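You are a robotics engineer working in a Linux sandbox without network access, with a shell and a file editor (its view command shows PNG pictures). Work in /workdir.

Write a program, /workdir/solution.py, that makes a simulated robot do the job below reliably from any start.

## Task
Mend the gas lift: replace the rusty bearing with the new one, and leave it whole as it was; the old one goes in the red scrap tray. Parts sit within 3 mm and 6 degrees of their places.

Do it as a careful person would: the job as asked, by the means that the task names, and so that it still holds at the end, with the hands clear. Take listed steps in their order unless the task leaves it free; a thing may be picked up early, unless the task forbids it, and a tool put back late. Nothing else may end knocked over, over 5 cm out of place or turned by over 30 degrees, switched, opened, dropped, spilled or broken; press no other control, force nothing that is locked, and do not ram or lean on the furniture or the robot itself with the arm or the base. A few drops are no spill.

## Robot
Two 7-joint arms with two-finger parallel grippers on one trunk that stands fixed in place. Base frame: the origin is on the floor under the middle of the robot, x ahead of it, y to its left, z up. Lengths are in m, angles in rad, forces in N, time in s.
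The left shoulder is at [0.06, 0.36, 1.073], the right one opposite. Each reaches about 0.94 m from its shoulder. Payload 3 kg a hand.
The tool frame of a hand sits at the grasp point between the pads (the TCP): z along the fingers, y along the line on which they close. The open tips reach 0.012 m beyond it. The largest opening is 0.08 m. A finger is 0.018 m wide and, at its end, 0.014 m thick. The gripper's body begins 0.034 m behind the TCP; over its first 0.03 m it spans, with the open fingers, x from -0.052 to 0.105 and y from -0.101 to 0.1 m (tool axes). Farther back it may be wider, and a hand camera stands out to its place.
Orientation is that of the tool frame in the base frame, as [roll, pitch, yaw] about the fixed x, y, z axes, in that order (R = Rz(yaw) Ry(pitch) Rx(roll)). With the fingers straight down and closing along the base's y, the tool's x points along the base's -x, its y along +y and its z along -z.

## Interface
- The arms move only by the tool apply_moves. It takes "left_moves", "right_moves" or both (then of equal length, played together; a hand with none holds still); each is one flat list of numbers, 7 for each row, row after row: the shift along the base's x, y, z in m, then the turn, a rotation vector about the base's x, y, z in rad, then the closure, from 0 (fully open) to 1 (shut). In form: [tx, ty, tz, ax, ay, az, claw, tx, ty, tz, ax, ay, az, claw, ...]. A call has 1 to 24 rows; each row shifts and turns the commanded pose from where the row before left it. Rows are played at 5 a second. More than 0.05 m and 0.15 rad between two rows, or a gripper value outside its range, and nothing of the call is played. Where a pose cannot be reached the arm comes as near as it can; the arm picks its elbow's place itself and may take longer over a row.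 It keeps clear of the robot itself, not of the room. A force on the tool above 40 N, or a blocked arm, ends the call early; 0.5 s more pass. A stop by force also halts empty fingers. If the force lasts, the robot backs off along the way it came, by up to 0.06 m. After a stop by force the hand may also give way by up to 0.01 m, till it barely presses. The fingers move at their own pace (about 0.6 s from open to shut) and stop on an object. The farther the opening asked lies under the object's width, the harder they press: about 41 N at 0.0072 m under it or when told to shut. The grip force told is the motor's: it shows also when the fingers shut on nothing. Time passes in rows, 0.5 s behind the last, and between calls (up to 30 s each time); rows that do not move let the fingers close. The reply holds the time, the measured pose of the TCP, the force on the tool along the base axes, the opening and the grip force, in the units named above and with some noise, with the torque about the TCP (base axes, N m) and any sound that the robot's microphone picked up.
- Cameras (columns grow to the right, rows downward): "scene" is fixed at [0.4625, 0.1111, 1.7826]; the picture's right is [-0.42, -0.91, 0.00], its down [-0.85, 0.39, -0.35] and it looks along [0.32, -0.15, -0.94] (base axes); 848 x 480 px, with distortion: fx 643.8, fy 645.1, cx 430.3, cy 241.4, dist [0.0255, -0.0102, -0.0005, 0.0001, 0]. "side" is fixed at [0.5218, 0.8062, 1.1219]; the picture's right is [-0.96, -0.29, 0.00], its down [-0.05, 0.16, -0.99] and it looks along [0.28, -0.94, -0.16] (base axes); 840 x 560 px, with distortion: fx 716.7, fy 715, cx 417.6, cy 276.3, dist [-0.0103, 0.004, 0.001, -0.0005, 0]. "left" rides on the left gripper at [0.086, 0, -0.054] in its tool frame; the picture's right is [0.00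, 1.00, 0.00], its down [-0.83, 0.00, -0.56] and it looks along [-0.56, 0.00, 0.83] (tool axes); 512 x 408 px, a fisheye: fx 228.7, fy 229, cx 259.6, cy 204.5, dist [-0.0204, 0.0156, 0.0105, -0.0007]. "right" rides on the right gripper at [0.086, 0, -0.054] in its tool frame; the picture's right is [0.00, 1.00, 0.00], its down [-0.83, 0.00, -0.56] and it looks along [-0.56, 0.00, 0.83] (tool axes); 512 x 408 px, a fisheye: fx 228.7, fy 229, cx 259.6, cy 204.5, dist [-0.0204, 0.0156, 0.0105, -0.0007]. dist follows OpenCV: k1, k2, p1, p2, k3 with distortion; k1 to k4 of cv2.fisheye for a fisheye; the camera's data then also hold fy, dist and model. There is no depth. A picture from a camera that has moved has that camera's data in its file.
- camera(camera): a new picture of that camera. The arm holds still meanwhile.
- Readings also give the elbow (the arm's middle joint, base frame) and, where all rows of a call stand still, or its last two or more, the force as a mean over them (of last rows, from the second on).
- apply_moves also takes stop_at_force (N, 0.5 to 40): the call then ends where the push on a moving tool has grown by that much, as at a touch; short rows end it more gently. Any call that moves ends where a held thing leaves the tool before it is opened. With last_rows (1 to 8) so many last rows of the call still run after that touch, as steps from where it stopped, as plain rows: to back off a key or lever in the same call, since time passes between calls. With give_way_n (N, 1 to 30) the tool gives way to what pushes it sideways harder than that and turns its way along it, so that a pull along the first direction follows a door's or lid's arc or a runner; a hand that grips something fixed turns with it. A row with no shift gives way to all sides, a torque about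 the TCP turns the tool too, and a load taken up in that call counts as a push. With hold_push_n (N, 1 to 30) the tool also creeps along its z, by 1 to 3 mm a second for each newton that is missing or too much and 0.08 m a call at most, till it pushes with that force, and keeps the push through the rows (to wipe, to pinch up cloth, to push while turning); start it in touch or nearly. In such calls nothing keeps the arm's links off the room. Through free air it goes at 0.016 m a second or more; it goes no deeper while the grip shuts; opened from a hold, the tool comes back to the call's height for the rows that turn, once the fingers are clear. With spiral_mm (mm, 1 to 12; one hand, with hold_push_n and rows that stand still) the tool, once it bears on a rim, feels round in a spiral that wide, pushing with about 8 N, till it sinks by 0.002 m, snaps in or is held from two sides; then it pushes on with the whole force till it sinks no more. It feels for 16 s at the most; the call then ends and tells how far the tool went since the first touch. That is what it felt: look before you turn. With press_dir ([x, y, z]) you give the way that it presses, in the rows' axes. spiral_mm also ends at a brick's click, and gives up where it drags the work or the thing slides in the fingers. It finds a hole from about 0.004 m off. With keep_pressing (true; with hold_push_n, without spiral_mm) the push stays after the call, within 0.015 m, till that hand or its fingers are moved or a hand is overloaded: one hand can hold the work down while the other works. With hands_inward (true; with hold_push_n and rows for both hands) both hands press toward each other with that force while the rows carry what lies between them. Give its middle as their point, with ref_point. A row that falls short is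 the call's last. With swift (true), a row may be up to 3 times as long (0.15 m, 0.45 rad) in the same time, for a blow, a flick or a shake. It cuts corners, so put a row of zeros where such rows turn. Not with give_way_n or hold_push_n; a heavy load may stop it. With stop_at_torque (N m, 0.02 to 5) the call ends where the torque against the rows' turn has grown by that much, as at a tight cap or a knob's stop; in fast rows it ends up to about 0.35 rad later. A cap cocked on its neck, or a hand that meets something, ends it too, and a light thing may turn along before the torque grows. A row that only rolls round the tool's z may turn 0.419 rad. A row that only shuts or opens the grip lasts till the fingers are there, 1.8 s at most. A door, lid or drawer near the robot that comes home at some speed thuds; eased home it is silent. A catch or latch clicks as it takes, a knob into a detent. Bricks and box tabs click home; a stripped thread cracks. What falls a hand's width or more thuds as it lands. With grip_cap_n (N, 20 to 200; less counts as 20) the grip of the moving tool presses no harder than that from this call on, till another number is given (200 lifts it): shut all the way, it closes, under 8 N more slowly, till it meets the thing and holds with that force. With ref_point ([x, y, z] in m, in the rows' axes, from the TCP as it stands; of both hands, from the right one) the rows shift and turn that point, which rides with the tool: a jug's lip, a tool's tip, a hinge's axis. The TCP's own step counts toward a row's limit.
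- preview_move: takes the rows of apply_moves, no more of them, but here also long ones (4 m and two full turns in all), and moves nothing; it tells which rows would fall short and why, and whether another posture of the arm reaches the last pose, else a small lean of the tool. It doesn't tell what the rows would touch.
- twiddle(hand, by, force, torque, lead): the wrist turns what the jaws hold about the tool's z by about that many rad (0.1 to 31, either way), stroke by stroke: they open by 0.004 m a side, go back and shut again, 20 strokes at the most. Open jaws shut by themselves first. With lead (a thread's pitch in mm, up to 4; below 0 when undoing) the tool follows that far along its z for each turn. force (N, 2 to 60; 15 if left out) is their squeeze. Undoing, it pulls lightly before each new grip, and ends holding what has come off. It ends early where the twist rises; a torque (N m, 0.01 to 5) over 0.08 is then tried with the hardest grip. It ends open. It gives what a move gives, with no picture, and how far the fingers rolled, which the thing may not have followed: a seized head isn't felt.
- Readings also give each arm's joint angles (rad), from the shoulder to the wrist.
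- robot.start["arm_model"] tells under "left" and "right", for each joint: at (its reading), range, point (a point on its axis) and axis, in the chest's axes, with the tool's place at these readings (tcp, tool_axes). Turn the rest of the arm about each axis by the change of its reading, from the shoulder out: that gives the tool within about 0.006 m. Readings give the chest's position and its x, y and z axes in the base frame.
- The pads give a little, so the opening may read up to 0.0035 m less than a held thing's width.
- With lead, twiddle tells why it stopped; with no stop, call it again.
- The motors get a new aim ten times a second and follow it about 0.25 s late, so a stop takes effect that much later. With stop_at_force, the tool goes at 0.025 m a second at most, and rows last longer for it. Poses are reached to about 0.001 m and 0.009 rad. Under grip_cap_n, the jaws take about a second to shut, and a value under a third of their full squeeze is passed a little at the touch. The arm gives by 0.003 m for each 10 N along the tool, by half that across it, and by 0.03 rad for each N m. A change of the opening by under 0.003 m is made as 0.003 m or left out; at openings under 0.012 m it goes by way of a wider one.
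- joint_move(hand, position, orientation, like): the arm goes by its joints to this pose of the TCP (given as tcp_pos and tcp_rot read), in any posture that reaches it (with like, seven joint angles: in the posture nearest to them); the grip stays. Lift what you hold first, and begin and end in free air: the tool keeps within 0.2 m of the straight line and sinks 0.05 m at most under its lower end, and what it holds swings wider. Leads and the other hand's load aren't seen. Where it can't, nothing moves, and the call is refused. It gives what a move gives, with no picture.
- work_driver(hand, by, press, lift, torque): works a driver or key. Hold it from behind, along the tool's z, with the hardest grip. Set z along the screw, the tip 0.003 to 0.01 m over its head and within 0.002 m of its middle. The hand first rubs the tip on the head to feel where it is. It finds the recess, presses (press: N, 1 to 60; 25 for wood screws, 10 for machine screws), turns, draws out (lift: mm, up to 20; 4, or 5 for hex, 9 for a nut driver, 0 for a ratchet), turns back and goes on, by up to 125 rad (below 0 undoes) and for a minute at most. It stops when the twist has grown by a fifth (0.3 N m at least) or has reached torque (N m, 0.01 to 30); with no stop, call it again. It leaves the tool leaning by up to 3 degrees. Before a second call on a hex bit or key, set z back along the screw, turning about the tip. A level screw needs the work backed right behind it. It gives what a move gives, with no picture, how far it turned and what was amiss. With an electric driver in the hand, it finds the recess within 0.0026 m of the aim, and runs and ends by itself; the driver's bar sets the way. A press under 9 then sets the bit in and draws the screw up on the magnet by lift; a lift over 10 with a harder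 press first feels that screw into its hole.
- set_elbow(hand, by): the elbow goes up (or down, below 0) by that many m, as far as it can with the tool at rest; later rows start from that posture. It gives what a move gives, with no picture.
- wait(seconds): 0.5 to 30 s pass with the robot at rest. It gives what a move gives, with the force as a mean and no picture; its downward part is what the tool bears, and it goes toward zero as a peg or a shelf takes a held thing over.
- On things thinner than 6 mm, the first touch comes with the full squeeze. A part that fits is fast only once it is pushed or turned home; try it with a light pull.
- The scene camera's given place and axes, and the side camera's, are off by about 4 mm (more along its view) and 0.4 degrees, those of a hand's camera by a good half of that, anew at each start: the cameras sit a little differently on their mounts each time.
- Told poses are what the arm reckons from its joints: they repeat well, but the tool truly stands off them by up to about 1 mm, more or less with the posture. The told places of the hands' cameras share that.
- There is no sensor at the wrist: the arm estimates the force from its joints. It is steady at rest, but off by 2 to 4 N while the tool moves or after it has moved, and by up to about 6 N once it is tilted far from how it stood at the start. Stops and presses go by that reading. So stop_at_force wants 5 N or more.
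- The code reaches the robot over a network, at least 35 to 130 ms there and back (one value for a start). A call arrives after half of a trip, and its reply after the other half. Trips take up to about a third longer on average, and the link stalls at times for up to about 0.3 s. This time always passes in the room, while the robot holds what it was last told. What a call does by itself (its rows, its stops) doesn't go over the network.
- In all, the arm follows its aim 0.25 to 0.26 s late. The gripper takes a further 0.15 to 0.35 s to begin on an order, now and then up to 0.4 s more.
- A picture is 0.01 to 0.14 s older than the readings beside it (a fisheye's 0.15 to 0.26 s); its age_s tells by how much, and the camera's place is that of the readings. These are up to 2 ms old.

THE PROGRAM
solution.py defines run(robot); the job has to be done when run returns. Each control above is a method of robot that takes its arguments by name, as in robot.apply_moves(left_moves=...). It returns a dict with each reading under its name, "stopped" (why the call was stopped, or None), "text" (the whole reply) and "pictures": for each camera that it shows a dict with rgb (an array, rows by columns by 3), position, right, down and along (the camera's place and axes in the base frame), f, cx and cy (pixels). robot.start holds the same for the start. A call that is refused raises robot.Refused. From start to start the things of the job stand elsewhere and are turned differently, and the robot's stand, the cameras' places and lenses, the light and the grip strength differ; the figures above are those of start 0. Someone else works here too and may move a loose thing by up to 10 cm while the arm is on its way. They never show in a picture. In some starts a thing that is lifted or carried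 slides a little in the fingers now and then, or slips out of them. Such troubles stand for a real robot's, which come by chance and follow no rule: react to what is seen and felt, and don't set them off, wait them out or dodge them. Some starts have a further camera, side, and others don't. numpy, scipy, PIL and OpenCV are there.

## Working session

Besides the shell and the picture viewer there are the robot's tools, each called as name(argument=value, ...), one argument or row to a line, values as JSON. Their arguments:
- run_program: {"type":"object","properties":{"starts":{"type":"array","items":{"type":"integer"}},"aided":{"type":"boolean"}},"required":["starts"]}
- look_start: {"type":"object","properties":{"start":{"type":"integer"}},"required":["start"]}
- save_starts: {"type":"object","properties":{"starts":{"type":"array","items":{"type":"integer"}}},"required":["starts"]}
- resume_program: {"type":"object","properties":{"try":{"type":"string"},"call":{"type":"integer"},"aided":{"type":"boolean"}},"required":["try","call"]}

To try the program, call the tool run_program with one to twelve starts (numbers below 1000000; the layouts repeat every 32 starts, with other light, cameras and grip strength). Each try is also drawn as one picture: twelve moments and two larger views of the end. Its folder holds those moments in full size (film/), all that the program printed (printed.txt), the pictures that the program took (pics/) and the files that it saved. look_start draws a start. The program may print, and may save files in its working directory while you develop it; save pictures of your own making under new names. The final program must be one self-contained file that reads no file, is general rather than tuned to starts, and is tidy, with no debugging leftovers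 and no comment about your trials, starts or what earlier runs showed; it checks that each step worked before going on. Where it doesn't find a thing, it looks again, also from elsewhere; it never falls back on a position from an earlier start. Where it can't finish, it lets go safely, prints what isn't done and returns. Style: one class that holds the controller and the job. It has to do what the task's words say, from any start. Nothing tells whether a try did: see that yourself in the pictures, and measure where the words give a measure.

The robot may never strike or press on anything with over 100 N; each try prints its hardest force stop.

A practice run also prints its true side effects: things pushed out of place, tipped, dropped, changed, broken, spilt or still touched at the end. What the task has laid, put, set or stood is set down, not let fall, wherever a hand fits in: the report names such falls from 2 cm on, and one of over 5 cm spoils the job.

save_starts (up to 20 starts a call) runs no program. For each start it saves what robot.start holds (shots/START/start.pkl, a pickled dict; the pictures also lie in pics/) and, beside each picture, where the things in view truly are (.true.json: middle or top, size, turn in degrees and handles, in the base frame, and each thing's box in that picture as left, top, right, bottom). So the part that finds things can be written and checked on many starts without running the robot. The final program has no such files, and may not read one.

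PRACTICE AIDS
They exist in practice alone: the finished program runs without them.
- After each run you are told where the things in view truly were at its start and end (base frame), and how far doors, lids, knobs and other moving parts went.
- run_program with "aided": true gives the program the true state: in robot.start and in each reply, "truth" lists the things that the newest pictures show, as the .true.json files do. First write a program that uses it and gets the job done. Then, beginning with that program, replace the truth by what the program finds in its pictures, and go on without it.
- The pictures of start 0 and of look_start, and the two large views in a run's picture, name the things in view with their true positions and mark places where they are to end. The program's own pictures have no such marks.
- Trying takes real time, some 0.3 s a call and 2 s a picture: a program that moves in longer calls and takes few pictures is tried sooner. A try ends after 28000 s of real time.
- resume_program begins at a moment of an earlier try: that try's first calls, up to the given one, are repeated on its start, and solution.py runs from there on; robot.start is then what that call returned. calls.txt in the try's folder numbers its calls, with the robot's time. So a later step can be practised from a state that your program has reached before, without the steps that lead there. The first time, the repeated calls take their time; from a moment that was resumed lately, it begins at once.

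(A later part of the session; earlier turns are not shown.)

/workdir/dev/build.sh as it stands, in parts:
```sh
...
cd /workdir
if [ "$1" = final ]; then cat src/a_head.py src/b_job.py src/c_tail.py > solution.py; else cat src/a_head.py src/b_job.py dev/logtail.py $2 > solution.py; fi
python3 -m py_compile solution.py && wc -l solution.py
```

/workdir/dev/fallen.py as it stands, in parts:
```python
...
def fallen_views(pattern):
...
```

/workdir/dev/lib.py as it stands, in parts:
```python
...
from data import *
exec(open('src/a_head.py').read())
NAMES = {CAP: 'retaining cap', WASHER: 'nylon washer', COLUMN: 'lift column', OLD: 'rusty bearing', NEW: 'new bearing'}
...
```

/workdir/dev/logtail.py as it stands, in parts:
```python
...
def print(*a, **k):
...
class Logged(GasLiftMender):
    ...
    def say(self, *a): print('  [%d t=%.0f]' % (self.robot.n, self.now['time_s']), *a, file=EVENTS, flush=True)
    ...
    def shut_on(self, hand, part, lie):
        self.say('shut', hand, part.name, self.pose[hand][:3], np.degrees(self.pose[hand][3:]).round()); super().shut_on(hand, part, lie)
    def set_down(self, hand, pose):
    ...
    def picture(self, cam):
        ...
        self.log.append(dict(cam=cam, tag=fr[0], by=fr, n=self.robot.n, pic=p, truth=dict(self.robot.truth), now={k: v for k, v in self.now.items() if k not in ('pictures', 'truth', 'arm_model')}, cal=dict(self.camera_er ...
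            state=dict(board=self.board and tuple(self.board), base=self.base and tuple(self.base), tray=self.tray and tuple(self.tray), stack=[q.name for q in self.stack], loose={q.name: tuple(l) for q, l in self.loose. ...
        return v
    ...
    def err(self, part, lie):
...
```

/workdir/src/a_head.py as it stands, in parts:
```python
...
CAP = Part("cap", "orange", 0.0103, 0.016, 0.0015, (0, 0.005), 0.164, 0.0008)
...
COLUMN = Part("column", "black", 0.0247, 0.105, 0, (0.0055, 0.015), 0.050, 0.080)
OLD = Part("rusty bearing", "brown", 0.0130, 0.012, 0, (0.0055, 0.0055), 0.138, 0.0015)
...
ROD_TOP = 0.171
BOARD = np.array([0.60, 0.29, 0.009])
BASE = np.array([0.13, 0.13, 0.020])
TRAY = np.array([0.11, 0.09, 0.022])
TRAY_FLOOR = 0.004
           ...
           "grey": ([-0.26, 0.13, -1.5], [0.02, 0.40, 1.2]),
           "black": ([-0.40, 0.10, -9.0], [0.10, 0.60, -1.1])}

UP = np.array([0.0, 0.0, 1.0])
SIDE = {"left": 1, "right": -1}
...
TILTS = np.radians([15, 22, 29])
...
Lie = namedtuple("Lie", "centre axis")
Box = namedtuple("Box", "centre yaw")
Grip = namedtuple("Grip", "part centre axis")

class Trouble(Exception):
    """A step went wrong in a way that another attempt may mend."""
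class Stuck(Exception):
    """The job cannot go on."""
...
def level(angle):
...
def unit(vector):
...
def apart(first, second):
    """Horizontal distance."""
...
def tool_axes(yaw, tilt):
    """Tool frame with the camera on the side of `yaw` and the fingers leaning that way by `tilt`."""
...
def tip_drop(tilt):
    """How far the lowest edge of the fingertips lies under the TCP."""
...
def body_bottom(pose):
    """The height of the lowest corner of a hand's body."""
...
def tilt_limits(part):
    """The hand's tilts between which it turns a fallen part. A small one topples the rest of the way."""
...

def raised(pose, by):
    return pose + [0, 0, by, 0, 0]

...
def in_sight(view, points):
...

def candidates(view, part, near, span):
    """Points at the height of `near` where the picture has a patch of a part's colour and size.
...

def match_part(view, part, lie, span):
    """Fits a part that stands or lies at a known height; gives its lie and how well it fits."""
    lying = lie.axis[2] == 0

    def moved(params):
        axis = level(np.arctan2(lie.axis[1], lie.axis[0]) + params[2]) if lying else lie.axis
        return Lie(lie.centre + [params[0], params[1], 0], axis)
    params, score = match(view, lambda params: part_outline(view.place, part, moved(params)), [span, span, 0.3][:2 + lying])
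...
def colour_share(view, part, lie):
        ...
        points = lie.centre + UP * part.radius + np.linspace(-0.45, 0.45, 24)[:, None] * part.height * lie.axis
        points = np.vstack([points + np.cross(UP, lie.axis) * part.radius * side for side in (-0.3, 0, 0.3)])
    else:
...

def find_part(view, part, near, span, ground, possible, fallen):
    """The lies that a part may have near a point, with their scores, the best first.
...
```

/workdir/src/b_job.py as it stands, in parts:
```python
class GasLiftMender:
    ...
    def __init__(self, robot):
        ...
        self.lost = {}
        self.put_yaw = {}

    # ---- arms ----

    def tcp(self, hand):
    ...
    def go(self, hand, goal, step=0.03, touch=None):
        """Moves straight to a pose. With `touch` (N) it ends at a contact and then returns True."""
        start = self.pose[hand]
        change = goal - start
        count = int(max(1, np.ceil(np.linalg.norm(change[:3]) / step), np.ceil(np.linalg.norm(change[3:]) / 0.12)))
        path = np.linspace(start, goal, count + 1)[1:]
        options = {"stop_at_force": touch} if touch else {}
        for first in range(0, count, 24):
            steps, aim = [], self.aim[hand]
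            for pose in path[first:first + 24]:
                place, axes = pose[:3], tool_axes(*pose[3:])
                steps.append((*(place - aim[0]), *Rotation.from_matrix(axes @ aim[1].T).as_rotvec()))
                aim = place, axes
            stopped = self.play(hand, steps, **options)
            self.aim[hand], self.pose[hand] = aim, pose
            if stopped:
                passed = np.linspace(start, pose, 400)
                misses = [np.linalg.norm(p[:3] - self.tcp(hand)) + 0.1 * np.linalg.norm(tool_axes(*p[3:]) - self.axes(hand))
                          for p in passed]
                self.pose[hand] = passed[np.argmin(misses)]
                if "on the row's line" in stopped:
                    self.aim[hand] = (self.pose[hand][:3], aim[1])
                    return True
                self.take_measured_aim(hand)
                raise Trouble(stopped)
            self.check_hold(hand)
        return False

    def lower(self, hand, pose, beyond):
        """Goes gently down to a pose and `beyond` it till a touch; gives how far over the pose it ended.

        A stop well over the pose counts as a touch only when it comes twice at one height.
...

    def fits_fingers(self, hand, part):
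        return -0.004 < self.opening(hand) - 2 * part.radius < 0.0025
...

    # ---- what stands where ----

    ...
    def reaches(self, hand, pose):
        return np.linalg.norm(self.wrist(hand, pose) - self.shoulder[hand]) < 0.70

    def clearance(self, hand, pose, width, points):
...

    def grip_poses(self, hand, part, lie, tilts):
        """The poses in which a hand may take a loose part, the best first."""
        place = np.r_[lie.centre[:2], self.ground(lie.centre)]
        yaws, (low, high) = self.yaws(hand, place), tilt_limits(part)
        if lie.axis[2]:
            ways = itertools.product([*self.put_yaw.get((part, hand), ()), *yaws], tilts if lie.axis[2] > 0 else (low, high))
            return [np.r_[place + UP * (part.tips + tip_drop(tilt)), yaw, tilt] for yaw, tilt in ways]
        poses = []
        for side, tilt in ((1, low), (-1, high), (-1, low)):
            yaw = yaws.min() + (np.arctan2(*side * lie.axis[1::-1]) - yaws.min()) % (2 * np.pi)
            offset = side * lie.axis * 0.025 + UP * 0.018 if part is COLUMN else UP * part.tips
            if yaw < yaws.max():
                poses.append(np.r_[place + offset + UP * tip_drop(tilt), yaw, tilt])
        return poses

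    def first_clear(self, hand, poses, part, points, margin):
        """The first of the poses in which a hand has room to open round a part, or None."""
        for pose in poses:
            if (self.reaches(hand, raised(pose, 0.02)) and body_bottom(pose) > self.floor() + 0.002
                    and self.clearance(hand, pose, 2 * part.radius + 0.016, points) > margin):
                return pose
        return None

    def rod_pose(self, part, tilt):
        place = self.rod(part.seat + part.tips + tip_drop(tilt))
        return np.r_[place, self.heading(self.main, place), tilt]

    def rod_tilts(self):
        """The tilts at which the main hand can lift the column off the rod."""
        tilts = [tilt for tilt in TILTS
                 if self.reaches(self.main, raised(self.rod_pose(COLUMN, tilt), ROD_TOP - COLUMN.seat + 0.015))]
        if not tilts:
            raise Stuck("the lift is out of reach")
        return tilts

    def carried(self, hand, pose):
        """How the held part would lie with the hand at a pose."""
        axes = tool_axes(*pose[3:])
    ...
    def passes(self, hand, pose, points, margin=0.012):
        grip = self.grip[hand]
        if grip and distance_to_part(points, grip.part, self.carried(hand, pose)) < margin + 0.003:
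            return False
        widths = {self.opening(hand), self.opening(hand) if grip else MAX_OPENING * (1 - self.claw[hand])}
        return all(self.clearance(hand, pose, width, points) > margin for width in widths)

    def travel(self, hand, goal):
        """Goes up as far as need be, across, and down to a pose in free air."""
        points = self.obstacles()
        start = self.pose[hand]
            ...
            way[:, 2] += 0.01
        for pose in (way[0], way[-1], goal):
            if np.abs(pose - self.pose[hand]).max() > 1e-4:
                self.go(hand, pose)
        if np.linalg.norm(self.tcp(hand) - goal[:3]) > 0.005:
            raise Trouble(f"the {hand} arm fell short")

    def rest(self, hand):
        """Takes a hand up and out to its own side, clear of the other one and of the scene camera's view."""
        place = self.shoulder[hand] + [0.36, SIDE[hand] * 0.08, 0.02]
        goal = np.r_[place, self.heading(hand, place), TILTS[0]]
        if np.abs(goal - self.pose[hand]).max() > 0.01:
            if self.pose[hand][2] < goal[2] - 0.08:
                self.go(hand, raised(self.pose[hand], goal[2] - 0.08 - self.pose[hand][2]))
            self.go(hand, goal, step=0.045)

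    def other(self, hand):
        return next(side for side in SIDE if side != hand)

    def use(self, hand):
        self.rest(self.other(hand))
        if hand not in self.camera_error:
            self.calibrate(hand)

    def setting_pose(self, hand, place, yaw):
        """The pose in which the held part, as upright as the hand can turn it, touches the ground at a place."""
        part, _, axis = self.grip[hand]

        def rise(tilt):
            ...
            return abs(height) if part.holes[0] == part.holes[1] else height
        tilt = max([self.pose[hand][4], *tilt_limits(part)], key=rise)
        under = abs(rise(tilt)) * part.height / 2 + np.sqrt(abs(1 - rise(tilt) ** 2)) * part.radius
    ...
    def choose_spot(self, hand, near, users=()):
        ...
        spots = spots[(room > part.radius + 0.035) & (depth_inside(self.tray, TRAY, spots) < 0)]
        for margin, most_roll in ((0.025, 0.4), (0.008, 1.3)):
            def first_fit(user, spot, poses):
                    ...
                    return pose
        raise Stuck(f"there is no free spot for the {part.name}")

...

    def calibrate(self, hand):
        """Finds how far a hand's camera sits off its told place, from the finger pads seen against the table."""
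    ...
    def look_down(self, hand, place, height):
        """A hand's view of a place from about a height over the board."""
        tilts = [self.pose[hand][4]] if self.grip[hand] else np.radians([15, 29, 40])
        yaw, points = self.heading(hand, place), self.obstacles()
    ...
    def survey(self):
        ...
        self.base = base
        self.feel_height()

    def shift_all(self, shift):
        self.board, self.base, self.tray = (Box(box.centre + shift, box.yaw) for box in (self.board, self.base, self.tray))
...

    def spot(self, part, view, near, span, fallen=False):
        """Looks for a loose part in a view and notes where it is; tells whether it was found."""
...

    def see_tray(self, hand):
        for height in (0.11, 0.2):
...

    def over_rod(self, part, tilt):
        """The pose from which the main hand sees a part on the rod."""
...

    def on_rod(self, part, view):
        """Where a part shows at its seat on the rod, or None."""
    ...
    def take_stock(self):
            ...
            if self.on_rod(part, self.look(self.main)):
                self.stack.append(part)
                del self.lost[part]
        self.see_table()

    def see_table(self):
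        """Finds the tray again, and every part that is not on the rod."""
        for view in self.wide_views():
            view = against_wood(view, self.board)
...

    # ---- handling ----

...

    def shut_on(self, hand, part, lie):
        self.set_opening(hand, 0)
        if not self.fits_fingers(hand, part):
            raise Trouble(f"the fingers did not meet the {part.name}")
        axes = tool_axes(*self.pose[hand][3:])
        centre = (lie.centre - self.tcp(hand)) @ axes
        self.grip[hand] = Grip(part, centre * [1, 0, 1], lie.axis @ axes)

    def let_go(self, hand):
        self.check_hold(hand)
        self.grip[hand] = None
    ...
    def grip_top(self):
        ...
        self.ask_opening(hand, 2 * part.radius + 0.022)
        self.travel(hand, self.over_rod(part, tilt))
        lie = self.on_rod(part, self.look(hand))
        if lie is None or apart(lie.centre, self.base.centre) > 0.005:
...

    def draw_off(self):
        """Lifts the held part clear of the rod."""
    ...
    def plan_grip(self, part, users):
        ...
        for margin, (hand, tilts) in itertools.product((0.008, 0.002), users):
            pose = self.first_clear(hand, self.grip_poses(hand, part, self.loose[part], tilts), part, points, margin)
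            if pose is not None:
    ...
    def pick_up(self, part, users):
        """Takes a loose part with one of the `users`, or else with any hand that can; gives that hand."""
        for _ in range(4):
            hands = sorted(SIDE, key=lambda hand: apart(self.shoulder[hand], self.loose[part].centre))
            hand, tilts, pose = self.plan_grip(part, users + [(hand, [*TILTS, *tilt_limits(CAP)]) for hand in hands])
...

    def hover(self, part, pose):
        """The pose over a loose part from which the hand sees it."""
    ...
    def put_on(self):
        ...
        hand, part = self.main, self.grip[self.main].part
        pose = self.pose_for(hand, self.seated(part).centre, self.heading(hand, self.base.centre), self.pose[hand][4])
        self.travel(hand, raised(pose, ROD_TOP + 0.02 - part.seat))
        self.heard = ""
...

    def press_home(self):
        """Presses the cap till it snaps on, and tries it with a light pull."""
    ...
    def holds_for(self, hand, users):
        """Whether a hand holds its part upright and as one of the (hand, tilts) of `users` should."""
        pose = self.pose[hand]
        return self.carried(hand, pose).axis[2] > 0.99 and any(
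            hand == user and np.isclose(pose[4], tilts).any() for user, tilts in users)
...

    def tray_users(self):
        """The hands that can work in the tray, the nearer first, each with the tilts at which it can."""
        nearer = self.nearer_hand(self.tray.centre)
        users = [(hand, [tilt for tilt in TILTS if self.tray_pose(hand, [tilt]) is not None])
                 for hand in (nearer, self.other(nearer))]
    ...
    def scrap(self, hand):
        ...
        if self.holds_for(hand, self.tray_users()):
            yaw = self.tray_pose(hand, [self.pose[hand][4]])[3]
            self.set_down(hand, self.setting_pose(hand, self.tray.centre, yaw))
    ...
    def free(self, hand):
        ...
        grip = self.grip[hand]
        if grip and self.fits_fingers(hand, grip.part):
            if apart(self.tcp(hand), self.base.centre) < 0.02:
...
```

View /workdir/v/a.png

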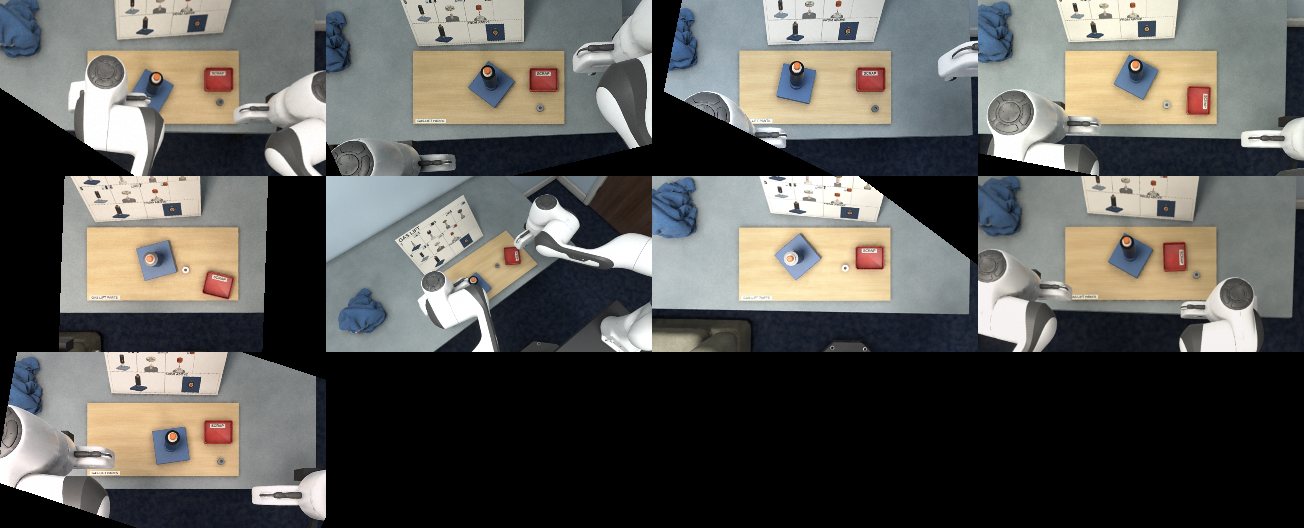

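```bash
cd /workdir; cat > dev/ed.py <<'EOF'
a=open('src/a_head.py').read(); b=open('src/b_job.py').read(); t=open('dev/logtail.py').read()
def rep(s,old,new):
    assert s.count(old)==1,(s.count(old),old); return s.replace(old,new)
def between(s,start,end,new):
    assert s.count(start)==1,(s.count(start),start)
    i=s.index(start); j=s.index(end,i) if end else len(s); return s[:i]+new+s[j:]
def save():
    open('src/a_head.py','w').write(a); open('src/b_job.py','w').write(b); open('dev/logtail.py','w').write(t)
EOF
python3 - <<'EOF'
exec(open('dev/ed.py').read())
a=rep(a,'"black": ([-0.40, 0.10, -9.0], [0.10, 0.60, -1.1])','"black": ([-0.40, 0.10, -9.0], [0.10, 0.46, -1.1])')
a=rep(a,'"part centre axis")','"part centre axis width tilt")')
a=rep(a,'''def raised(pose, by):''','''def grip_width(part, lie, pose):
    """How wide a part is between the fingers."""
    return part.height if abs(tool_axes(*pose[3:])[:, 1] @ lie.axis) > 0.7 else 2 * part.radius


def alike(first, second, distance, angle):
    return np.linalg.norm((first - second)[:3]) < distance and np.abs(first - second)[3:].max() < angle


def raised(pose, by):''')
a=between(a,"def candidates(view","def match_part(",'''def patches(view, part, near, span, lying):
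    """Where, at the height of `near`, the picture has a patch of a part's colour and size; the likeliest first.

    The patch is a round one, or else the oblong of the part `lying` at the yaw that comes with it.
    """
    step = 0.002 if span > 0.1 else 0.001
    points = box_grid(Box(near, 0), [2 * span] * 2, step)
    tints = tints_at(view, points)
    mask = in_sight(view, points) & coloured(tints, part.colour)
    if part.colour == "grey":
        levels = np.uint8(np.clip(128 + tints * [100, 100, 60], 0, 255))
        mask &= np.abs(levels - np.int16(cv2.medianBlur(levels, int(0.035 / step) * 2 + 1))).max(2) > 7
    mask = np.float32(mask)
    yaws = np.arange(18 if lying else 1) * np.pi / 18
    if lying:
        around = box_grid(Box(np.zeros(3), 0), [0.148] * 2, step)
        depths = [depth_inside(Box(np.zeros(3), yaw), np.array([part.height, 2 * part.radius]), around) for yaw in yaws]
        zones = [(depth > 0, abs(depth + 0.006) < 0.006) for depth in depths]
        responses = [cv2.filter2D(mask, -1, inner / inner.sum() - outer / outer.sum()) for inner, outer in zones]
    else:
        inner, outer = (cv2.GaussianBlur(mask, (0, 0), share * part.radius / step) for share in (0.7, 1.6))
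        responses = [inner - 0.7 * outer]
    response, best = np.max(responses, axis=0), np.argmax(responses, axis=0)
    while response.max() > (0.3 if lying else 0.12):
        peak = np.unravel_index(response.argmax(), response.shape)
        yield Box(points[peak], yaws[best[peak]])
        response[apart(points, points[peak]) < 1.5 * part.radius] = 0


''')
a=rep(a,"""    lying = lie.axis[2] == 0

""","""    lying = lie.axis[2] == 0
    if lying:
        part = part._replace(holes=(0, 0))

""")
a=rep(a,"""        points = np.vstack([points + np.cross(UP, lie.axis) * part.radius * side for side in (-0.3, 0, 0.3)])""",
"""        points = np.vstack([points + np.cross(UP, lie.axis) * part.radius * side for side in (-0.5, 0, 0.5)])""")
a=between(a,"def find_part(",None,'''def right_way(view, part, lie, expected):
    """A lie with its axis toward the top: away from the cap's hole or the column's grey foot, else as expected."""
    def brightness(along, radius):
        ring = circle(lie.centre + along * lie.axis, lie.axis, radius)
        return np.median(tints_at(view, ring[((view.place - ring) * (ring - ring.mean(0))).sum(1) > 0]
                                  if part is COLUMN else ring)[:, 2])
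    facing = unit(view.place - lie.centre) @ lie.axis
    right = lie.axis @ expected > -0.5
    if part is CAP and abs(facing) > 0.3:
        end = np.sign(facing) * part.height / 2
        right = (brightness(end, 0.0075) - brightness(end, 0.003) > 0.15) == (facing < 0)
    elif part is COLUMN and not lie.axis[2]:
        ends = [max(brightness(side * (part.height / 2 - inset), part.radius) for inset in (0.003, 0.004, 0.005))
                for side in (-1, 1)]
        right = ends[0] > ends[1]
    return lie if right else Lie(lie.centre, -lie.axis)


def find_part(view, part, near, span, ground, possible, fallen):
    """The lies that a part may have near a point, each with its score, whichever way up it is.

    ground(point) is the height of what is under a point, and possible(point) tells whether the part
    may be there. Only a `fallen` part may lie on its side.
    """
    def likeliest(height, lying=False):
        found = patches(view, part, np.r_[near[:2], ground(near) + height], span, lying)
        return itertools.islice((patch for patch in found if possible(patch.centre)), 12)

    def fit(point, seen_at, middle_at, axis):
        under = ground(along_sight(view, point, ground(point) + seen_at))
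        centre = np.r_[along_sight(view, point, under + seen_at)[:2], under + middle_at]
        return match_part(view, part, Lie(centre, axis), 0.004 + part.radius / 4)

    fits = []
    for patch in likeliest(part.height - 0.004):
        fits.append(fit(patch.centre, part.height - 0.004, part.height / 2, UP))
        if fallen and part is not COLUMN:
            fits += [fit(patch.centre, part.radius, part.radius, level(turn)) for turn in np.arange(6) * np.pi / 6]
    if fallen and part is COLUMN:
        fits += [fit(patch.centre, part.radius, part.radius, level(patch.yaw)) for patch in likeliest(part.radius, True)]
    return [(lie, score) for lie, score in fits if possible(lie.centre)]
''')

b=rep(b,"        self.put_yaw = {}\n","        self.put_yaw = {}\n        self.failed_poses = []\n        self.empty_places = []\n")
b=between(b,"            self.aim[hand], self.pose[hand] = aim, pose\n","    def lower(",'''            self.aim[hand], self.pose[hand] = aim, pose
            if stopped or "out of reach" in self.now["text"]:
                passed = np.linspace(start, pose, 400)
                misses = [np.linalg.norm(p[:3] - self.tcp(hand)) + 0.1 * np.linalg.norm(tool_axes(*p[3:]) - self.axes(hand))
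                          for p in passed]
                self.pose[hand] = passed[np.argmin(misses)]
                if "on the row's line" in stopped:
                    self.aim[hand] = (self.pose[hand][:3], aim[1])
                    return True
                self.take_measured_aim(hand)
                if not stopped:
                    self.failed_poses.append((hand, goal))
                raise Trouble(stopped or f"the {hand} arm fell short")
            self.check_hold(hand)
        return False

''')
b=between(b,"                steps.append((*(place - aim[0])","                aim = place, axes\n",'''                steps.append((*(place - aim[0]), *Rotation.from_matrix(axes @ aim[1].T).as_rotvec()))
''')
b=rep(b,'''        start = self.pose[hand]
        change = goal - start
''','''        start = self.pose[hand]
        change = goal - start
''')
b=rep(b,'''        path = np.linspace(start, goal, count + 1)[1:]
        options = {"stop_at_force": touch} if touch else {}
        for first in range(0, count, 24):
''','''        askew = np.abs(self.aim[hand][1] - tool_axes(*start[3:])).max() > 0.015
        path = np.linspace(start, goal, count + 1)[0 if askew else 1:]
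        options = {"stop_at_force": touch} if touch else {}
        for first in range(0, len(path), 24):
''')
b=between(b,"    def fits_fingers(","    # ---- what stands where",'''    def fits_fingers(self, hand, width):
        return -0.004 < self.opening(hand) - width < 0.0025

    def check_hold(self, hand):
        if self.grip[hand] and not self.fits_fingers(hand, self.grip[hand].width):
            raise Trouble(f"the {self.grip[hand].part.name} has left the fingers")

''')
b=rep(b,'''        return np.linalg.norm(self.wrist(hand, pose) - self.shoulder[hand]) < 0.70
''','''        return (np.linalg.norm(self.wrist(hand, pose) - self.shoulder[hand]) < 0.70
                and not any(hand == other and alike(pose, failed, 0.06, 0.1) for other, failed in self.failed_poses))
''')
b=between(b,"    def grip_poses(","    def rod_pose(",'''    def grip_poses(self, hand, part, lie, tilts):
        """The poses in which a hand may take a loose part, the best first.

        For one on its side, those lead from which a change of tilt stands it up.
        """
        place = np.r_[lie.centre[:2], self.ground(lie.centre)]
        low, high = tilt_limits(part)
        if lie.axis[2]:
            yaws = [*self.put_yaw.get((part, hand), ()), *self.yaws(hand, place)]
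            ways = itertools.chain(*(itertools.product(yaws, some) for some in [(low, high)] * (lie.axis[2] < 0) + [tilts]))
            return [np.r_[place + UP * (part.tips + tip_drop(tilt)), yaw, tilt] for yaw, tilt in ways]
        if part is COLUMN:
            quarters, offsets = (2, 0), [along * lie.axis + UP * 0.018 for along in (0.025, -0.025, 0.036, -0.036)]
        else:
            quarters, offsets = (2, 0, 1, 3), [UP * part.tips]
        ways = [(0, low, offsets[0]), (2, high, offsets[0]), *itertools.product(quarters, (low, 0, *TILTS), offsets)]
        heading, poses = self.heading(hand, place), []
        for quarter, tilt, offset in ways:
            yaw = np.arctan2(lie.axis[1], lie.axis[0]) + quarter * np.pi / 2
            roll = (SIDE[hand] * (yaw - heading) + 0.45) % (2 * np.pi) - 0.45
            if roll < 5.0:
                poses.append(np.r_[place + offset + UP * tip_drop(tilt), heading + SIDE[hand] * roll, tilt])
        return poses

    def has_room(self, hand, pose, part, lie, points, margin):
        """Whether a hand reaches a pose and can open round a part there, clear of the points."""
        width = grip_width(part, lie, pose) + 0.016
        return (self.reaches(hand, raised(pose, 0.02)) and body_bottom(pose) > self.floor() + 0.002
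                and self.clearance(hand, pose, width, points) > margin
                and self.clearance(hand, pose, width, cylinder_points(*lie, part.radius, part.height)) > 0.002)

    def grip_pose(self, hand, part, lie, tilts, points, margin):
        """The best pose with room for taking a loose part, or None."""
        return next((pose for pose in self.grip_poses(hand, part, lie, tilts)
                     if self.has_room(hand, pose, part, lie, points, margin)), None)

''')
b=rep(b,'''        for pose in (way[0], way[-1], goal):
            if np.abs(pose - self.pose[hand]).max() > 1e-4:
                self.go(hand, pose)
        if np.linalg.norm(self.tcp(hand) - goal[:3]) > 0.005:
            raise Trouble(f"the {hand} arm fell short")
''','''        for pose in (way[0], way[-1], goal):
            if np.abs(pose - self.pose[hand]).max() > 1e-4:
                self.go(hand, pose)
        if np.linalg.norm(self.tcp(hand) - goal[:3]) > 0.0035:
            self.take_measured_aim(hand)
            self.go(hand, goal)

    def straighten(self, hand):
        """Brings an elbow that has swung aside back over the line from the shoulder to the wrist."""
        across = level(self.heading(hand, self.wrist(hand, self.pose[hand])) + np.pi / 2)
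        if abs((self.now[hand + "_elbow"] - self.shoulder[hand]) @ across) > 0.07:
            self.note(self.robot.set_elbow(hand=hand, by=0.3))
''')
b=rep(b,'''        self.rest(self.other(hand))
        if hand not in self.camera_error:''','''        self.rest(self.other(hand))
        self.straighten(hand)
        if hand not in self.camera_error:''')
b=rep(b,'''            self.go(hand, goal, step=0.045)

''','''            self.go(hand, goal, step=0.045)
            self.straighten(hand)

''')
b=rep(b,"        part, _, axis = self.grip[hand]\n","        part, axis = self.grip[hand].part, self.grip[hand].axis\n")
b=rep(b,"tilt = max([self.pose[hand][4], *tilt_limits(part)], key=rise)","tilt = max(tilt_limits(part), key=rise)\n        if rise(tilt) < rise(self.grip[hand].tilt) + 0.4:\n            tilt = self.grip[hand].tilt")
b=between(b,"        for margin, most_roll in (","        raise Stuck(f\"there is no free spot",'''        for margin, count in ((0.025, 3), (0.008, 7)):
            for spot in spots[np.argsort(apart(spots, near))]:
                standing = Lie(spot + UP * part.height / 2, UP)
                for pose in (self.setting_pose(hand, spot, yaw) for yaw in self.yaws(hand, spot)[:count]):
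                    lie = self.carried(hand, pose)
                    if distance_to_part(points, part, lie) > 0.03 and self.has_room(hand, pose, part, lie, points, margin):
                        if all(any(self.has_room(user, grip, part, standing, points, margin)
                                   for grip in self.grip_poses(user, part, standing, tilts)[:count * len(tilts)])
                               for user, tilts in users):
                            return pose
                        break
''')
b=rep(b,"        self.feel_height()\n","        self.feel_height()\n        self.centre_on_cap()\n")
b=between(b,"    def spot(","    def see_tray(",'''    def centre_on_cap(self):
        """Takes the exact place of the rod from a close look at the cap."""
        self.ask_opening(self.main, 2 * CAP.radius + 0.022)
        for rise in (0, 0.015, 0.03):
            self.travel(self.main, raised(self.over_rod(CAP), rise))
            lie, score = match_part(self.look(self.main), CAP, self.seated(CAP), 0.006)
            if score > 0.4:
                self.base = Box(np.r_[lie.centre[:2], self.base.centre[2]], self.base.yaw)
                return
        raise Stuck("the cap does not show on the lift")

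    def sightings(self, part, view, near, span, fallen):
        """The lies that a loose part may have in a view, each with how sure it is (0 is barely); the surest first."""
        def possible(point):
            return (depth_inside(self.board, BOARD + [0.4, 0.1, 0], point) > 0
                    and apart(point, self.base.centre) > 0.022 + part.radius
                    and sum(apart(point, place) < 0.02 for place in self.empty_places) < 2
                    and all(apart(point, lie.centre) > other.radius + 0.004
                            for other, lie in self.loose.items() if other is not part))

        def needed(lie):
            return 0.4 if part is COLUMN else 0.48 if lie.axis[2] else 0.52 if part is CAP else 0.58
        found = find_part(view, part, near, span, self.ground, possible, fallen)
        return sorted(((lie, score - needed(lie)) for lie, score in found), key=lambda sighting: -sighting[1])

    def spot(self, part, view, near, span, fallen=False):
        """Looks for a loose part in a view and notes how it lies; tells whether it was found."""
        sightings = self.sightings(part, view, near, span, fallen)
        if not sightings or sightings[0][1] < 0:
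            return False
        self.loose[part] = right_way(view, part, sightings[0][0], self.loose[part].axis if part in self.loose else UP)
        self.lost.pop(part, None)
        return True

    def miss(self, part, reason):
        """Notes that a loose part is not where it was believed to be."""
        self.lost[part] = self.loose.pop(part).centre
        self.empty_places.append(self.lost[part])
        return Trouble(reason)

    def see_loose(self, part, hand):
        """Finds a loose part again from where the hand is."""
        view, last = self.look(hand), self.loose[part]
        fallen = last.axis[2] < 0.99
        if not (self.spot(part, view, last.centre, 0.03, fallen) or self.spot(part, view, last.centre, 0.13, fallen)):
            raise self.miss(part, f"the {part.name} is not where it was")

''')
b=between(b,"    def over_rod(","    # ---- handling ----",'''    def over_rod(self, part):
        """The pose from which the main hand sees a part on the rod."""
        return raised(self.rod_pose(part, self.rod_tilts()[0]), max(ROD_TOP + 0.025 - part.seat - part.tips, 0.04))

    def on_rod(self, part):
        """Whether a part is at its seat: by its look, and in doubt by feeling for it."""
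        hand, width = self.main, 2 * part.radius
        self.ask_opening(hand, width + 0.022)
        self.travel(hand, self.over_rod(part))
        lie, score = match_part(self.look(hand), part._replace(holes=(0, 0)), self.seated(part), 0.004)
        if score > 0.4 and apart(lie.centre, self.base.centre) < 0.0035:
            return True
        self.reach_for(hand, part, self.rod_pose(part, self.pose[hand][4]))
        self.set_opening(hand, width - 0.008)
        felt = self.fits_fingers(hand, width)
        self.set_opening(hand, width + 0.022)
        self.go(hand, self.over_rod(part), step=0.015)
        return felt

    def search(self, part):
        """Looks for a lost part all over the table, and closely at whatever may be it; tells whether it was found."""
        tried = []
        for view in self.wide_views():
            with contextlib.suppress(Trouble):
                sightings = self.sightings(part, against_wood(view, self.board), self.board.centre, 0.5, True)
                leads = [lie.centre for lie, sureness in sightings if sureness > -0.2]
                for place in [*leads[:30], self.lost[part]]:
                    if all(apart(place, earlier) > 0.05 for earlier in tried):
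                        tried.append(place)
                        hand = self.nearer_hand(place)
                        self.ask_opening(hand, 0.06)
                        if self.spot(part, self.look_down(hand, place, 0.14), place, 0.1, True):
                            return True
        return False

    def take_stock(self):
        """Finds out anew where the lift is, what is on its rod, and where the rest is."""
        doubtful = [part for part, place in self.lost.items() if apart(place, self.base.centre) < 0.04]
        base = self.find_lift()
        if apart(base.centre, self.base.centre) > 0.004:
            self.base = Box(np.r_[base.centre[:2], self.base.centre[2]], base.yaw)
        for part in doubtful:
            if self.on_rod(part):
                self.stack.append(part)
                del self.lost[part]
            else:
                self.lost[part] = self.rod(0) - 0.08 * self.away()
        self.see_table()

    def see_table(self):
        """Finds the tray again, and every part that is not on the rod."""
        for view in self.wide_views():
            view = against_wood(view, self.board)
            tray = find_box(view, self.board, TRAY, "red")
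            if tray:
                self.tray = Box(np.r_[tray.centre[:2], self.floor() + TRAY[2]], tray.yaw)
                break
        else:
            raise Stuck("the tray is not to be found")
        for part, lie in list(self.loose.items()):
            if not any(sureness > -0.2 and apart(seen.centre, lie.centre) < 0.03
                       for seen, sureness in self.sightings(part, view, lie.centre, 0.05, lie.axis[2] == 0)):
                self.lost[part] = self.loose.pop(part).centre
        for part in list(self.lost):
            self.search(part)

''')
b=between(b,"    def shut_on(","    def let_go(",'''    def shut_on(self, hand, part, lie):
        """Shuts the fingers; tells whether they hold the part."""
        pose = self.pose[hand]
        axes, width = tool_axes(*pose[3:]), grip_width(part, lie, pose)
        self.set_opening(hand, 0)
        if self.fits_fingers(hand, width):
            self.grip[hand] = Grip(part, (lie.centre - self.tcp(hand)) @ axes * [1, 0, 1], lie.axis @ axes, width, pose[4])
        return self.grip[hand] is not None

''')
b=between(b,"        self.travel(hand, self.over_rod(part, tilt))\n","    def draw_off(",'''        self.travel(hand, self.over_rod(part))
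        self.reach_for(hand, part, self.rod_pose(part, tilt))
        self.stack.pop()
        if not self.shut_on(hand, part, self.seated(part)):
            self.lost[part] = self.base.centre
            raise Trouble(f"the fingers did not meet the {part.name}")

''')
b=rep(b,"self.first_clear(hand, self.grip_poses(hand, part, self.loose[part], tilts), part, points, margin)","self.grip_pose(hand, part, self.loose[part], tilts, points, margin)")
b=between(b,"        for _ in range(4):\n            hands = sorted","    def hover(",'''        if part in self.lost and not self.search(part):
            raise Stuck(f"the {part.name} is not to be found")
        for _ in range(4):
            hands = sorted(SIDE, key=lambda hand: apart(self.shoulder[hand], self.loose[part].centre))
            hand, tilts, planned = self.plan_grip(part, users + [(hand, [*TILTS, 0, *tilt_limits(CAP)]) for hand in hands])
            self.use(hand)
            self.ask_opening(hand, grip_width(part, self.loose[part], planned) + 0.016)
            self.travel(hand, self.hover(part, planned))
            before = self.loose[part]
            self.see_loose(part, hand)
            lie = self.loose[part]
            poses = [pose for pose in self.grip_poses(hand, part, lie, tilts) if alike(pose, planned, 0.005, 0.11)]
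            if poses and lie.axis @ before.axis > 0.9:
                break
        else:
            raise Trouble(f"the {part.name} does not stay at one place")
        self.failed_poses.append((hand, poses[0]))
        self.reach_for(hand, part, poses[0])
        if not self.shut_on(hand, part, lie):
            raise self.miss(part, f"the fingers did not meet the {part.name}")
        self.failed_poses.pop()
        self.empty_places.clear()
        del self.loose[part]
        self.go(hand, raised(self.pose[hand], 0.025), step=0.01)
        return hand

''')
b=rep(b,"self.heading(hand, self.base.centre), self.pose[hand][4])\n","self.heading(hand, self.base.centre), self.grip[hand].tilt)\n")
b=between(b,"        self.stack.append(part)\n        self.go(hand, np.r_[self.pose[hand][:2], self.over_rod","    def press_home(",'''        self.stack.append(part)
        self.go(hand, np.r_[self.pose[hand][:2], self.over_rod(part)[2], self.pose[hand][3:]], step=0.015)
        if not self.on_rod(part):
            self.lost[self.stack.pop()] = self.rod(0) - 0.08 * self.away()
            raise Trouble(f"the {part.name} is not at its seat")

''')
b=between(b,"        pose = self.pose[hand]\n        return self.carried(hand, pose).axis[2] > 0.99","    def tray_users(",'''        grip = self.grip[hand]
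        return tool_axes(0, grip.tilt)[2] @ grip.axis > 0.99 and any(
            hand == user and np.isclose(grip.tilt, tilts).any() for user, tilts in users)

    def tray_pose(self, hand, tilt):
        lie = Lie(np.r_[self.tray.centre[:2], self.floor() + TRAY_FLOOR + OLD.height / 2], UP)
        return self.grip_pose(hand, OLD, lie, [tilt], self.obstacles(but=OLD), 0.003)

''')
b=rep(b,"self.tray_pose(hand, [tilt])","self.tray_pose(hand, tilt)")
b=rep(b,"self.tray_pose(hand, [self.pose[hand][4]])[3]","self.tray_pose(hand, self.grip[hand].tilt)[3]")
b=rep(b,"self.fits_fingers(hand, grip.part)","self.fits_fingers(hand, grip.width)")
b=rep(b,"tilts = [self.pose[hand][4]] if self.grip[hand] else","tilts = [self.grip[hand].tilt] if self.grip[hand] else")

t=between(t,"    def on_rod(self, part, view):","    def calibrate(",'''    def on_rod(self, part):
        n = self.robot.n; ok = super().on_rod(part); self.say('on_rod', part.name, ok, 'calls', self.robot.n - n); return ok
    def centre_on_cap(self):
        super().centre_on_cap(); self.say('cap', self.base.centre, self.err(CAP, self.seated(CAP)))
    def straighten(self, hand):
        n = self.robot.n; super().straighten(hand)
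        if self.robot.n > n: self.say('elbow', hand, self.now[hand + '_joint angles'])
''')
t=rep(t,"; super().shut_on(hand, part, lie)","; return super().shut_on(hand, part, lie)")
t=rep(t,"g and (g.part.name, g.centre, g.axis)","g and (g.part.name, *g[1:])")
save()
EOF
cat > dev/t5.py <<'EOF'
exec(open('dev/fallen.py').read())
import sys
for r,i,e,part,t,v in fallen_views(sys.argv[1]):
    c=np.array(t['centre']); d=np.linalg.norm(v.place-c)
    if d>.3 and e['cam']!='scene' or e['state']['grip'].get(e['cam']): continue
    st=e['state']; board,base,tray=Box(*st['board']),Box(*st['base']),Box(*st['tray'])
    g=lambda p: board.centre[2]+(.02 if depth_inside(base,BASE,p)>0 else .004 if depth_inside(tray,TRAY,p)>0 else 0 if depth_inside(board,BOARD,p)>0 else -.009)
    F=sorted(find_part(v,part,c,.5 if e['cam']=='scene' else .1,g,lambda p:depth_inside(board,BOARD+[.4,.1,0],p)>0 and apart(p,base.centre)>.022+part.radius,True),key=lambda f:-f[1])
    if not F: print(r[9:],i,e['cam'],part.name,'none'); continue
    l=right_way(v,part,F[0][0],np.zeros(3)); bad=[s for k,s in F if apart(k.centre,c)>.03]
    print(r[9:],i,e['cam'][0],'%.2f'%d,part.name,'tilt',t['tilt'],'yaw',t['yaw'],'| %.2f'%F[0][1],'bad %.2f'%max(bad+[0]),((l.centre-c)*1000).round(),'z',l.axis[2],'dir %.0f'%np.degrees(np.arctan2(l.axis[1],l.axis[0])),'facing %.2f'%(unit(v.place-c)@l.axis))
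EOF
python3 dev/t5.py 'runs/016_start1[4-8]/log.pkl'
```

```text
14 5 s 1.07 cap tilt 90 yaw 70.0 | 0.62 bad 0.09 [ 2. -4.  1.] z 0.0 dir -17 facing -0.22
14 6 s 1.07 cap tilt 90 yaw 70.0 | 0.63 bad 0.00 [ 2. -4.  1.] z 0.0 dir -18 facing -0.22
14 7 l 0.20 cap tilt 90 yaw 70.0 | 0.59 bad 0.00 [ 1. -0.  1.] z 0.0 dir -19 facing -0.15
14 9 l 0.13 cap tilt 90 yaw 70.0 | 0.65 bad 0.00 [ 1. -1.  1.] z 0.0 dir -19 facing -0.00
14 12 s 1.07 cap tilt 90 yaw 70.0 | 0.62 bad 0.08 [ 2. -4.  1.] z 0.0 dir -15 facing -0.22
14 12 s 1.02 column tilt 91 yaw 73.0 | 0.62 bad 0.24 [-3. -1.  1.] z -0.0 dir -14 facing -0.08
14 13 s 1.07 cap tilt 90 yaw 70.0 | 0.61 bad 0.09 [ 2. -4.  1.] z 0.0 dir -16 facing -0.22
14 13 s 1.02 column tilt 91 yaw 73.0 | 0.62 bad 0.24 [-3. -1.  1.] z -0.0 dir -14 facing -0.08
14 14 l 0.21 cap tilt 90 yaw 70.0 | 0.64 bad 0.00 [-1. -0.  1.] z -0.0 dir -19 facing -0.44
14 14 l 0.19 column tilt 91 yaw 73.0 | 0.41 bad 0.19 [1. 0. 1.] z 0.0 dir 166 facing -0.36
15 5 s 1.08 cap tilt 90 yaw 51.0 | 0.76 bad 0.16 [ 2. -2.  0.] z -0.0 dir -39 facing -0.31
15 6 s 1.08 cap tilt 90 yaw 51.0 | 0.76 bad 0.27 [ 2. -2.  0.] z -0.0 dir -39 facing -0.31
15 7 l 0.22 cap tilt 90 yaw 51.0 | 0.71 bad 0.00 [-1.  1.  0.] z -0.0 dir -41 facing -0.39
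15 8 l 0.29 cap tilt 90 yaw 51.0 | 0.67 bad 0.00 [-1.  1.  0.] z 0.0 dir 140 facing -0.08
15 9 l 0.15 cap tilt 90 yaw 51.0 | 0.59 bad 0.00 [-2.  2.  0.] z 0.0 dir 140 facing 0.51
15 10 l 0.29 cap tilt 90 yaw 51.0 | 0.66 bad 0.00 [-1.  1.  0.] z 0.0 dir 142 facing -0.07
15 12 s 1.12 cap tilt 180 yaw 58.0 | 0.88 bad 0.52 [ 4. -2. -0.] z -1.0 dir -180 facing -0.90
15 12 s 1.04 column tilt 90 yaw -110.0 | 0.80 bad 0.23 [ 3. -3. -1.] z 0.0 dir 160 facing 0.32
15 13 s 1.12 cap tilt 180 yaw 58.0 | 0.87 bad 0.53 [ 4. -2. -0.] z -1.0 dir -180 facing -0.90
15 13 s 1.04 column tilt 90 yaw -110.0 | 0.81 bad 0.27 [ 3. -3. -1.] z 0.0 dir 160 facing 0.32
15 14 l 0.17 column tilt 90 yaw -110.0 | 0.55 bad 0.17 [ 0.  0. -1.] z 0.0 dir 160 facing 0.07
15 15 s 1.12 cap tilt 180 yaw 58.0 | 0.88 bad 0.52 [ 4. -2. -0.] z -1.0 dir -180 facing -0.90
15 15 s 1.04 column tilt 90 yaw -110.0 | 0.80 bad 0.26 [ 3. -3. -1.] z 0.0 dir 160 facing 0.32
15 16 l 0.21 cap tilt 180 yaw 58.0 | 0.71 bad 0.00 [ 1.  0. -0.] z -1.0 dir -180 facing -1.00
15 17 l 0.28 column tilt 90 yaw -110.0 | 0.75 bad 0.26 [ 0.  1. -1.] z 0.0 dir 160 facing -0.19
15 25 l 0.28 column tilt 90 yaw -110.0 | 0.53 bad 0.18 [-6.  3. -1.] z -0.0 dir -20 facing 0.19
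16 6 s 1.10 cap tilt 180 yaw -50.0 | 0.70 bad 0.41 [ 2. -2. -0.] z -1.0 dir -180 facing -0.95
16 7 s 1.10 cap tilt 180 yaw -50.0 | 0.68 bad 0.40 [ 2. -2. -0.] z -1.0 dir -180 facing -0.95
16 8 l 0.19 cap tilt 180 yaw -50.0 | 0.46 bad 0.00 [ 0. -0. -0.] z -1.0 dir -180 facing -0.98
16 12 l 0.21 cap tilt 180 yaw -50.0 | 0.63 bad 0.00 [ 0. -0. -0.] z -1.0 dir -180 facing -0.95
16 13 s 1.10 cap tilt 180 yaw -50.0 | 0.68 bad 0.37 [ 2. -2. -0.] z -1.0 dir -180 facing -0.95
17 5 s 1.12 cap tilt 90 yaw -159.0 | 0.76 bad 0.00 [4. 4. 0.] z 0.0 dir 108 facing -0.20
17 6 s 1.12 cap tilt 90 yaw -159.0 | 0.76 bad 0.00 [5. 4. 0.] z 0.0 dir 106 facing -0.21
17 7 l 0.21 cap tilt 90 yaw -159.0 | 0.64 bad 0.00 [-1.  2.  0.] z 0.0 dir 111 facing 0.20
17 9 l 0.14 cap tilt 90 yaw -159.0 | 0.61 bad 0.00 [-1.  2.  0.] z 0.0 dir 111 facing 0.16
17 12 s 1.12 cap tilt 90 yaw -159.0 | 0.76 bad 0.00 [4. 4. 0.] z 0.0 dir 109 facing -0.20
17 12 s 1.14 column tilt 89 yaw -87.0 | 0.74 bad 0.28 [ 6.  4. -0.] z 0.0 dir 3 facing -0.04
17 13 s 1.12 cap tilt 90 yaw -159.0 | 0.76 bad 0.00 [4. 4. 0.] z 0.0 dir 108 facing -0.20
17 13 s 1.14 column tilt 89 yaw -87.0 | 0.74 bad 0.24 [ 6.  4. -0.] z 0.0 dir 3 facing -0.03
17 14 l 0.24 column tilt 89 yaw -87.0 | 0.76 bad 0.17 [ 3. 10. -9.] z -0.0 dir -177 facing 0.07
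17 15 s 1.12 cap tilt 90 yaw -159.0 | 0.76 bad 0.00 [4. 4. 0.] z 0.0 dir 109 facing -0.20
17 15 s 1.14 column tilt 89 yaw -87.0 | 0.73 bad 0.27 [ 6.  4. -0.] z 0.0 dir 4 facing -0.04
17 16 l 0.22 column tilt 89 yaw -87.0 | 0.65 bad 0.23 [ 5. -1. -0.] z -0.0 dir -177 facing 0.42
17 28 s 1.12 cap tilt 90 yaw -159.0 | 0.73 bad 0.46 [4. 4. 0.] z 0.0 dir 110 facing -0.19
17 28 s 1.14 column tilt 90 yaw -87.0 | 0.73 bad 0.29 [ 7.  3. -0.] z 0.0 dir 3 facing -0.03
17 29 s 1.12 cap tilt 90 yaw -159.0 | 0.75 bad 0.45 [4. 4. 0.] z 0.0 dir 110 facing -0.19
17 29 s 1.14 column tilt 90 yaw -87.0 | 0.72 bad 0.25 [ 7.  3. -0.] z 0.0 dir 3 facing -0.03
17 31 l 0.22 column tilt 90 yaw -87.0 | 0.65 bad 0.23 [ 5. -1. -0.] z -0.0 dir -178 facing 0.43
17 32 l 0.21 cap tilt 90 yaw -159.0 | 0.54 bad 0.00 [-1.  2.  0.] z 0.0 dir 110 facing -0.02
17 32 l 0.26 column tilt 90 yaw -87.0 | 0.51 bad 0.11 [ 0. -1. -0.] z 0.0 dir 3 facing 0.09
17 33 l 0.21 cap tilt 90 yaw -159.0 | 0.73 bad 0.00 [-0.  2.  0.] z 0.0 dir 112 facing 0.27
17 34 l 0.27 cap tilt 90 yaw -159.0 | 0.56 bad 0.00 [-3. -2.  0.] z 0.0 dir 42 facing -0.68
17 40 s 1.12 cap tilt 90 yaw -159.0 | 0.76 bad 0.44 [4. 4. 0.] z 0.0 dir 108 facing -0.20
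17 40 s 1.14 column tilt 90 yaw -87.0 | 0.73 bad 0.26 [ 7.  3. -0.] z 0.0 dir 3 facing -0.03
17 41 l 0.16 column tilt 90 yaw -87.0 | 0.41 bad 0.16 [ 2.  2. -0.] z -0.0 dir -177 facing 0.74
17 43 s 1.12 cap tilt 90 yaw -159.0 | 0.73 bad 0.48 [4. 4. 0.] z 0.0 dir 108 facing -0.20
17 43 s 1.14 column tilt 90 yaw -87.0 | 0.73 bad 0.26 [ 7.  3. -0.] z 0.0 dir 3 facing -0.03
17 44 s 1.12 cap tilt 90 yaw -159.0 | 0.77 bad 0.45 [4. 4. 0.] z 0.0 dir 110 facing -0.19
17 44 s 1.14 column tilt 90 yaw -87.0 | 0.72 bad 0.25 [ 7.  4. -0.] z 0.0 dir 3 facing -0.04
17 45 l 0.26 cap tilt 90 yaw -159.0 | 0.83 bad 0.00 [-2.  3.  0.] z -0.0 dir -71 facing -0.67
17 45 l 0.17 column tilt 90 yaw -87.0 | 0.62 bad 0.26 [ 0.  0. -0.] z 0.0 dir 3 facing 0.15
17 46 l 0.25 column tilt 90 yaw -87.0 | 0.13 bad 0.01 [13. 11. -9.] z 0.0 dir 1 facing -0.78
17 48 s 1.12 cap tilt 90 yaw -159.0 | 0.76 bad 0.43 [4. 4. 0.] z 0.0 dir 109 facing -0.20
17 48 s 1.14 column tilt 90 yaw -87.0 | 0.73 bad 0.26 [ 7.  3. -0.] z 0.0 dir 3 facing -0.03
17 49 s 1.12 cap tilt 90 yaw -159.0 | 0.75 bad 0.48 [4. 4. 0.] z 0.0 dir 110 facing -0.19
17 49 s 1.14 column tilt 90 yaw -87.0 | 0.73 bad 0.26 [ 7.  3. -0.] z 0.0 dir 3 facing -0.03
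17 50 l 0.26 cap tilt 90 yaw -159.0 | 0.84 bad 0.00 [-1.  3.  0.] z -0.0 dir -69 facing -0.69
17 50 l 0.17 column tilt 90 yaw -87.0 | 0.54 bad 0.26 [ 1. -0. -0.] z 0.0 dir 3 facing 0.21
17 51 l 0.25 column tilt 90 yaw -87.0 | 0.10 bad 0.05 [ 1.  2. -0.] z -0.0 dir -176 facing 0.81
17 53 s 1.12 cap tilt 90 yaw -159.0 | 0.75 bad 0.47 [4. 4. 0.] z 0.0 dir 109 facing -0.19
17 53 s 1.14 column tilt 90 yaw -87.0 | 0.72 bad 0.27 [ 7.  3. -0.] z 0.0 dir 3 facing -0.03
17 54 s 1.12 cap tilt 90 yaw -159.0 | 0.73 bad 0.48 [4. 4. 0.] z 0.0 dir 109 facing -0.20
17 54 s 1.14 column tilt 90 yaw -87.0 | 0.72 bad 0.23 [ 7.  4. -0.] z 0.0 dir 3 facing -0.03
17 57 l 0.26 cap tilt 90 yaw -159.0 | 0.80 bad 0.00 [-2.  3.  0.] z -0.0 dir -69 facing -0.69
17 57 l 0.17 column tilt 90 yaw -87.0 | 0.57 bad 0.21 [-0.  0. -0.] z 0.0 dir 3 facing 0.13
18 5 s 1.04 cap tilt 90 yaw -139.0 | 0.68 bad 0.18 [ 3. -3. -0.] z -0.0 dir -150 facing 0.37
18 6 s 1.04 cap tilt 90 yaw -139.0 | 0.68 bad 0.17 [ 3. -3. -0.] z -0.0 dir -137 facing 0.33
18 7 l 0.20 cap tilt 90 yaw -139.0 | 0.66 bad 0.00 [ 1.  1. -0.] z 0.0 dir 130 facing 0.27
18 8 l 0.30 cap tilt 90 yaw -139.0 | 0.87 bad 0.00 [ 1.  0. -0.] z 0.0 dir 131 facing -0.31
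18 9 l 0.13 cap tilt 90 yaw -139.0 | 0.57 bad 0.00 [-0.  1. -0.] z 0.0 dir 130 facing 0.15
18 10 l 0.30 cap tilt 90 yaw -139.0 | 0.87 bad 0.00 [ 1.  0. -0.] z 0.0 dir 133 facing -0.30
18 13 s 1.04 cap tilt 90 yaw -139.0 | 0.67 bad 0.17 [ 3. -3. -0.] z -0.0 dir -149 facing 0.37
18 14 l 0.30 cap tilt 90 yaw -139.0 | 0.88 bad 0.00 [ 2.  0. -0.] z 0.0 dir 131 facing -0.30
18 15 l 0.26 cap tilt 90 yaw -139.0 | 0.65 bad 0.00 [ 2.  2. -0.] z 0.0 dir 128 facing 0.28
18 16 l 0.30 cap tilt 90 yaw -139.0 | 0.87 bad 0.47 [ 1.  0. -0.] z 0.0 dir 131 facing -0.30
18 24 l 0.30 cap tilt 90 yaw -139.0 | 0.88 bad 0.00 [ 2.  0. -0.] z 0.0 dir 131 facing -0.31
18 25 l 0.26 cap tilt 90 yaw -139.0 | 0.67 bad 0.00 [ 2.  2. -0.] z 0.0 dir 129 facing 0.27
18 26 l 0.30 cap tilt 90 yaw -139.0 | 0.90 bad 0.00 [ 2.  0. -0.] z 0.0 dir 132 facing -0.31
18 27 l 0.13 cap tilt 90 yaw -139.0 | 0.55 bad 0.00 [ 0.  1. -0.] z 0.0 dir 131 facing 0.15
18 28 l 0.30 cap tilt 90 yaw -139.0 | 0.88 bad 0.00 [ 1.  0. -0.] z 0.0 dir 132 facing -0.30
```

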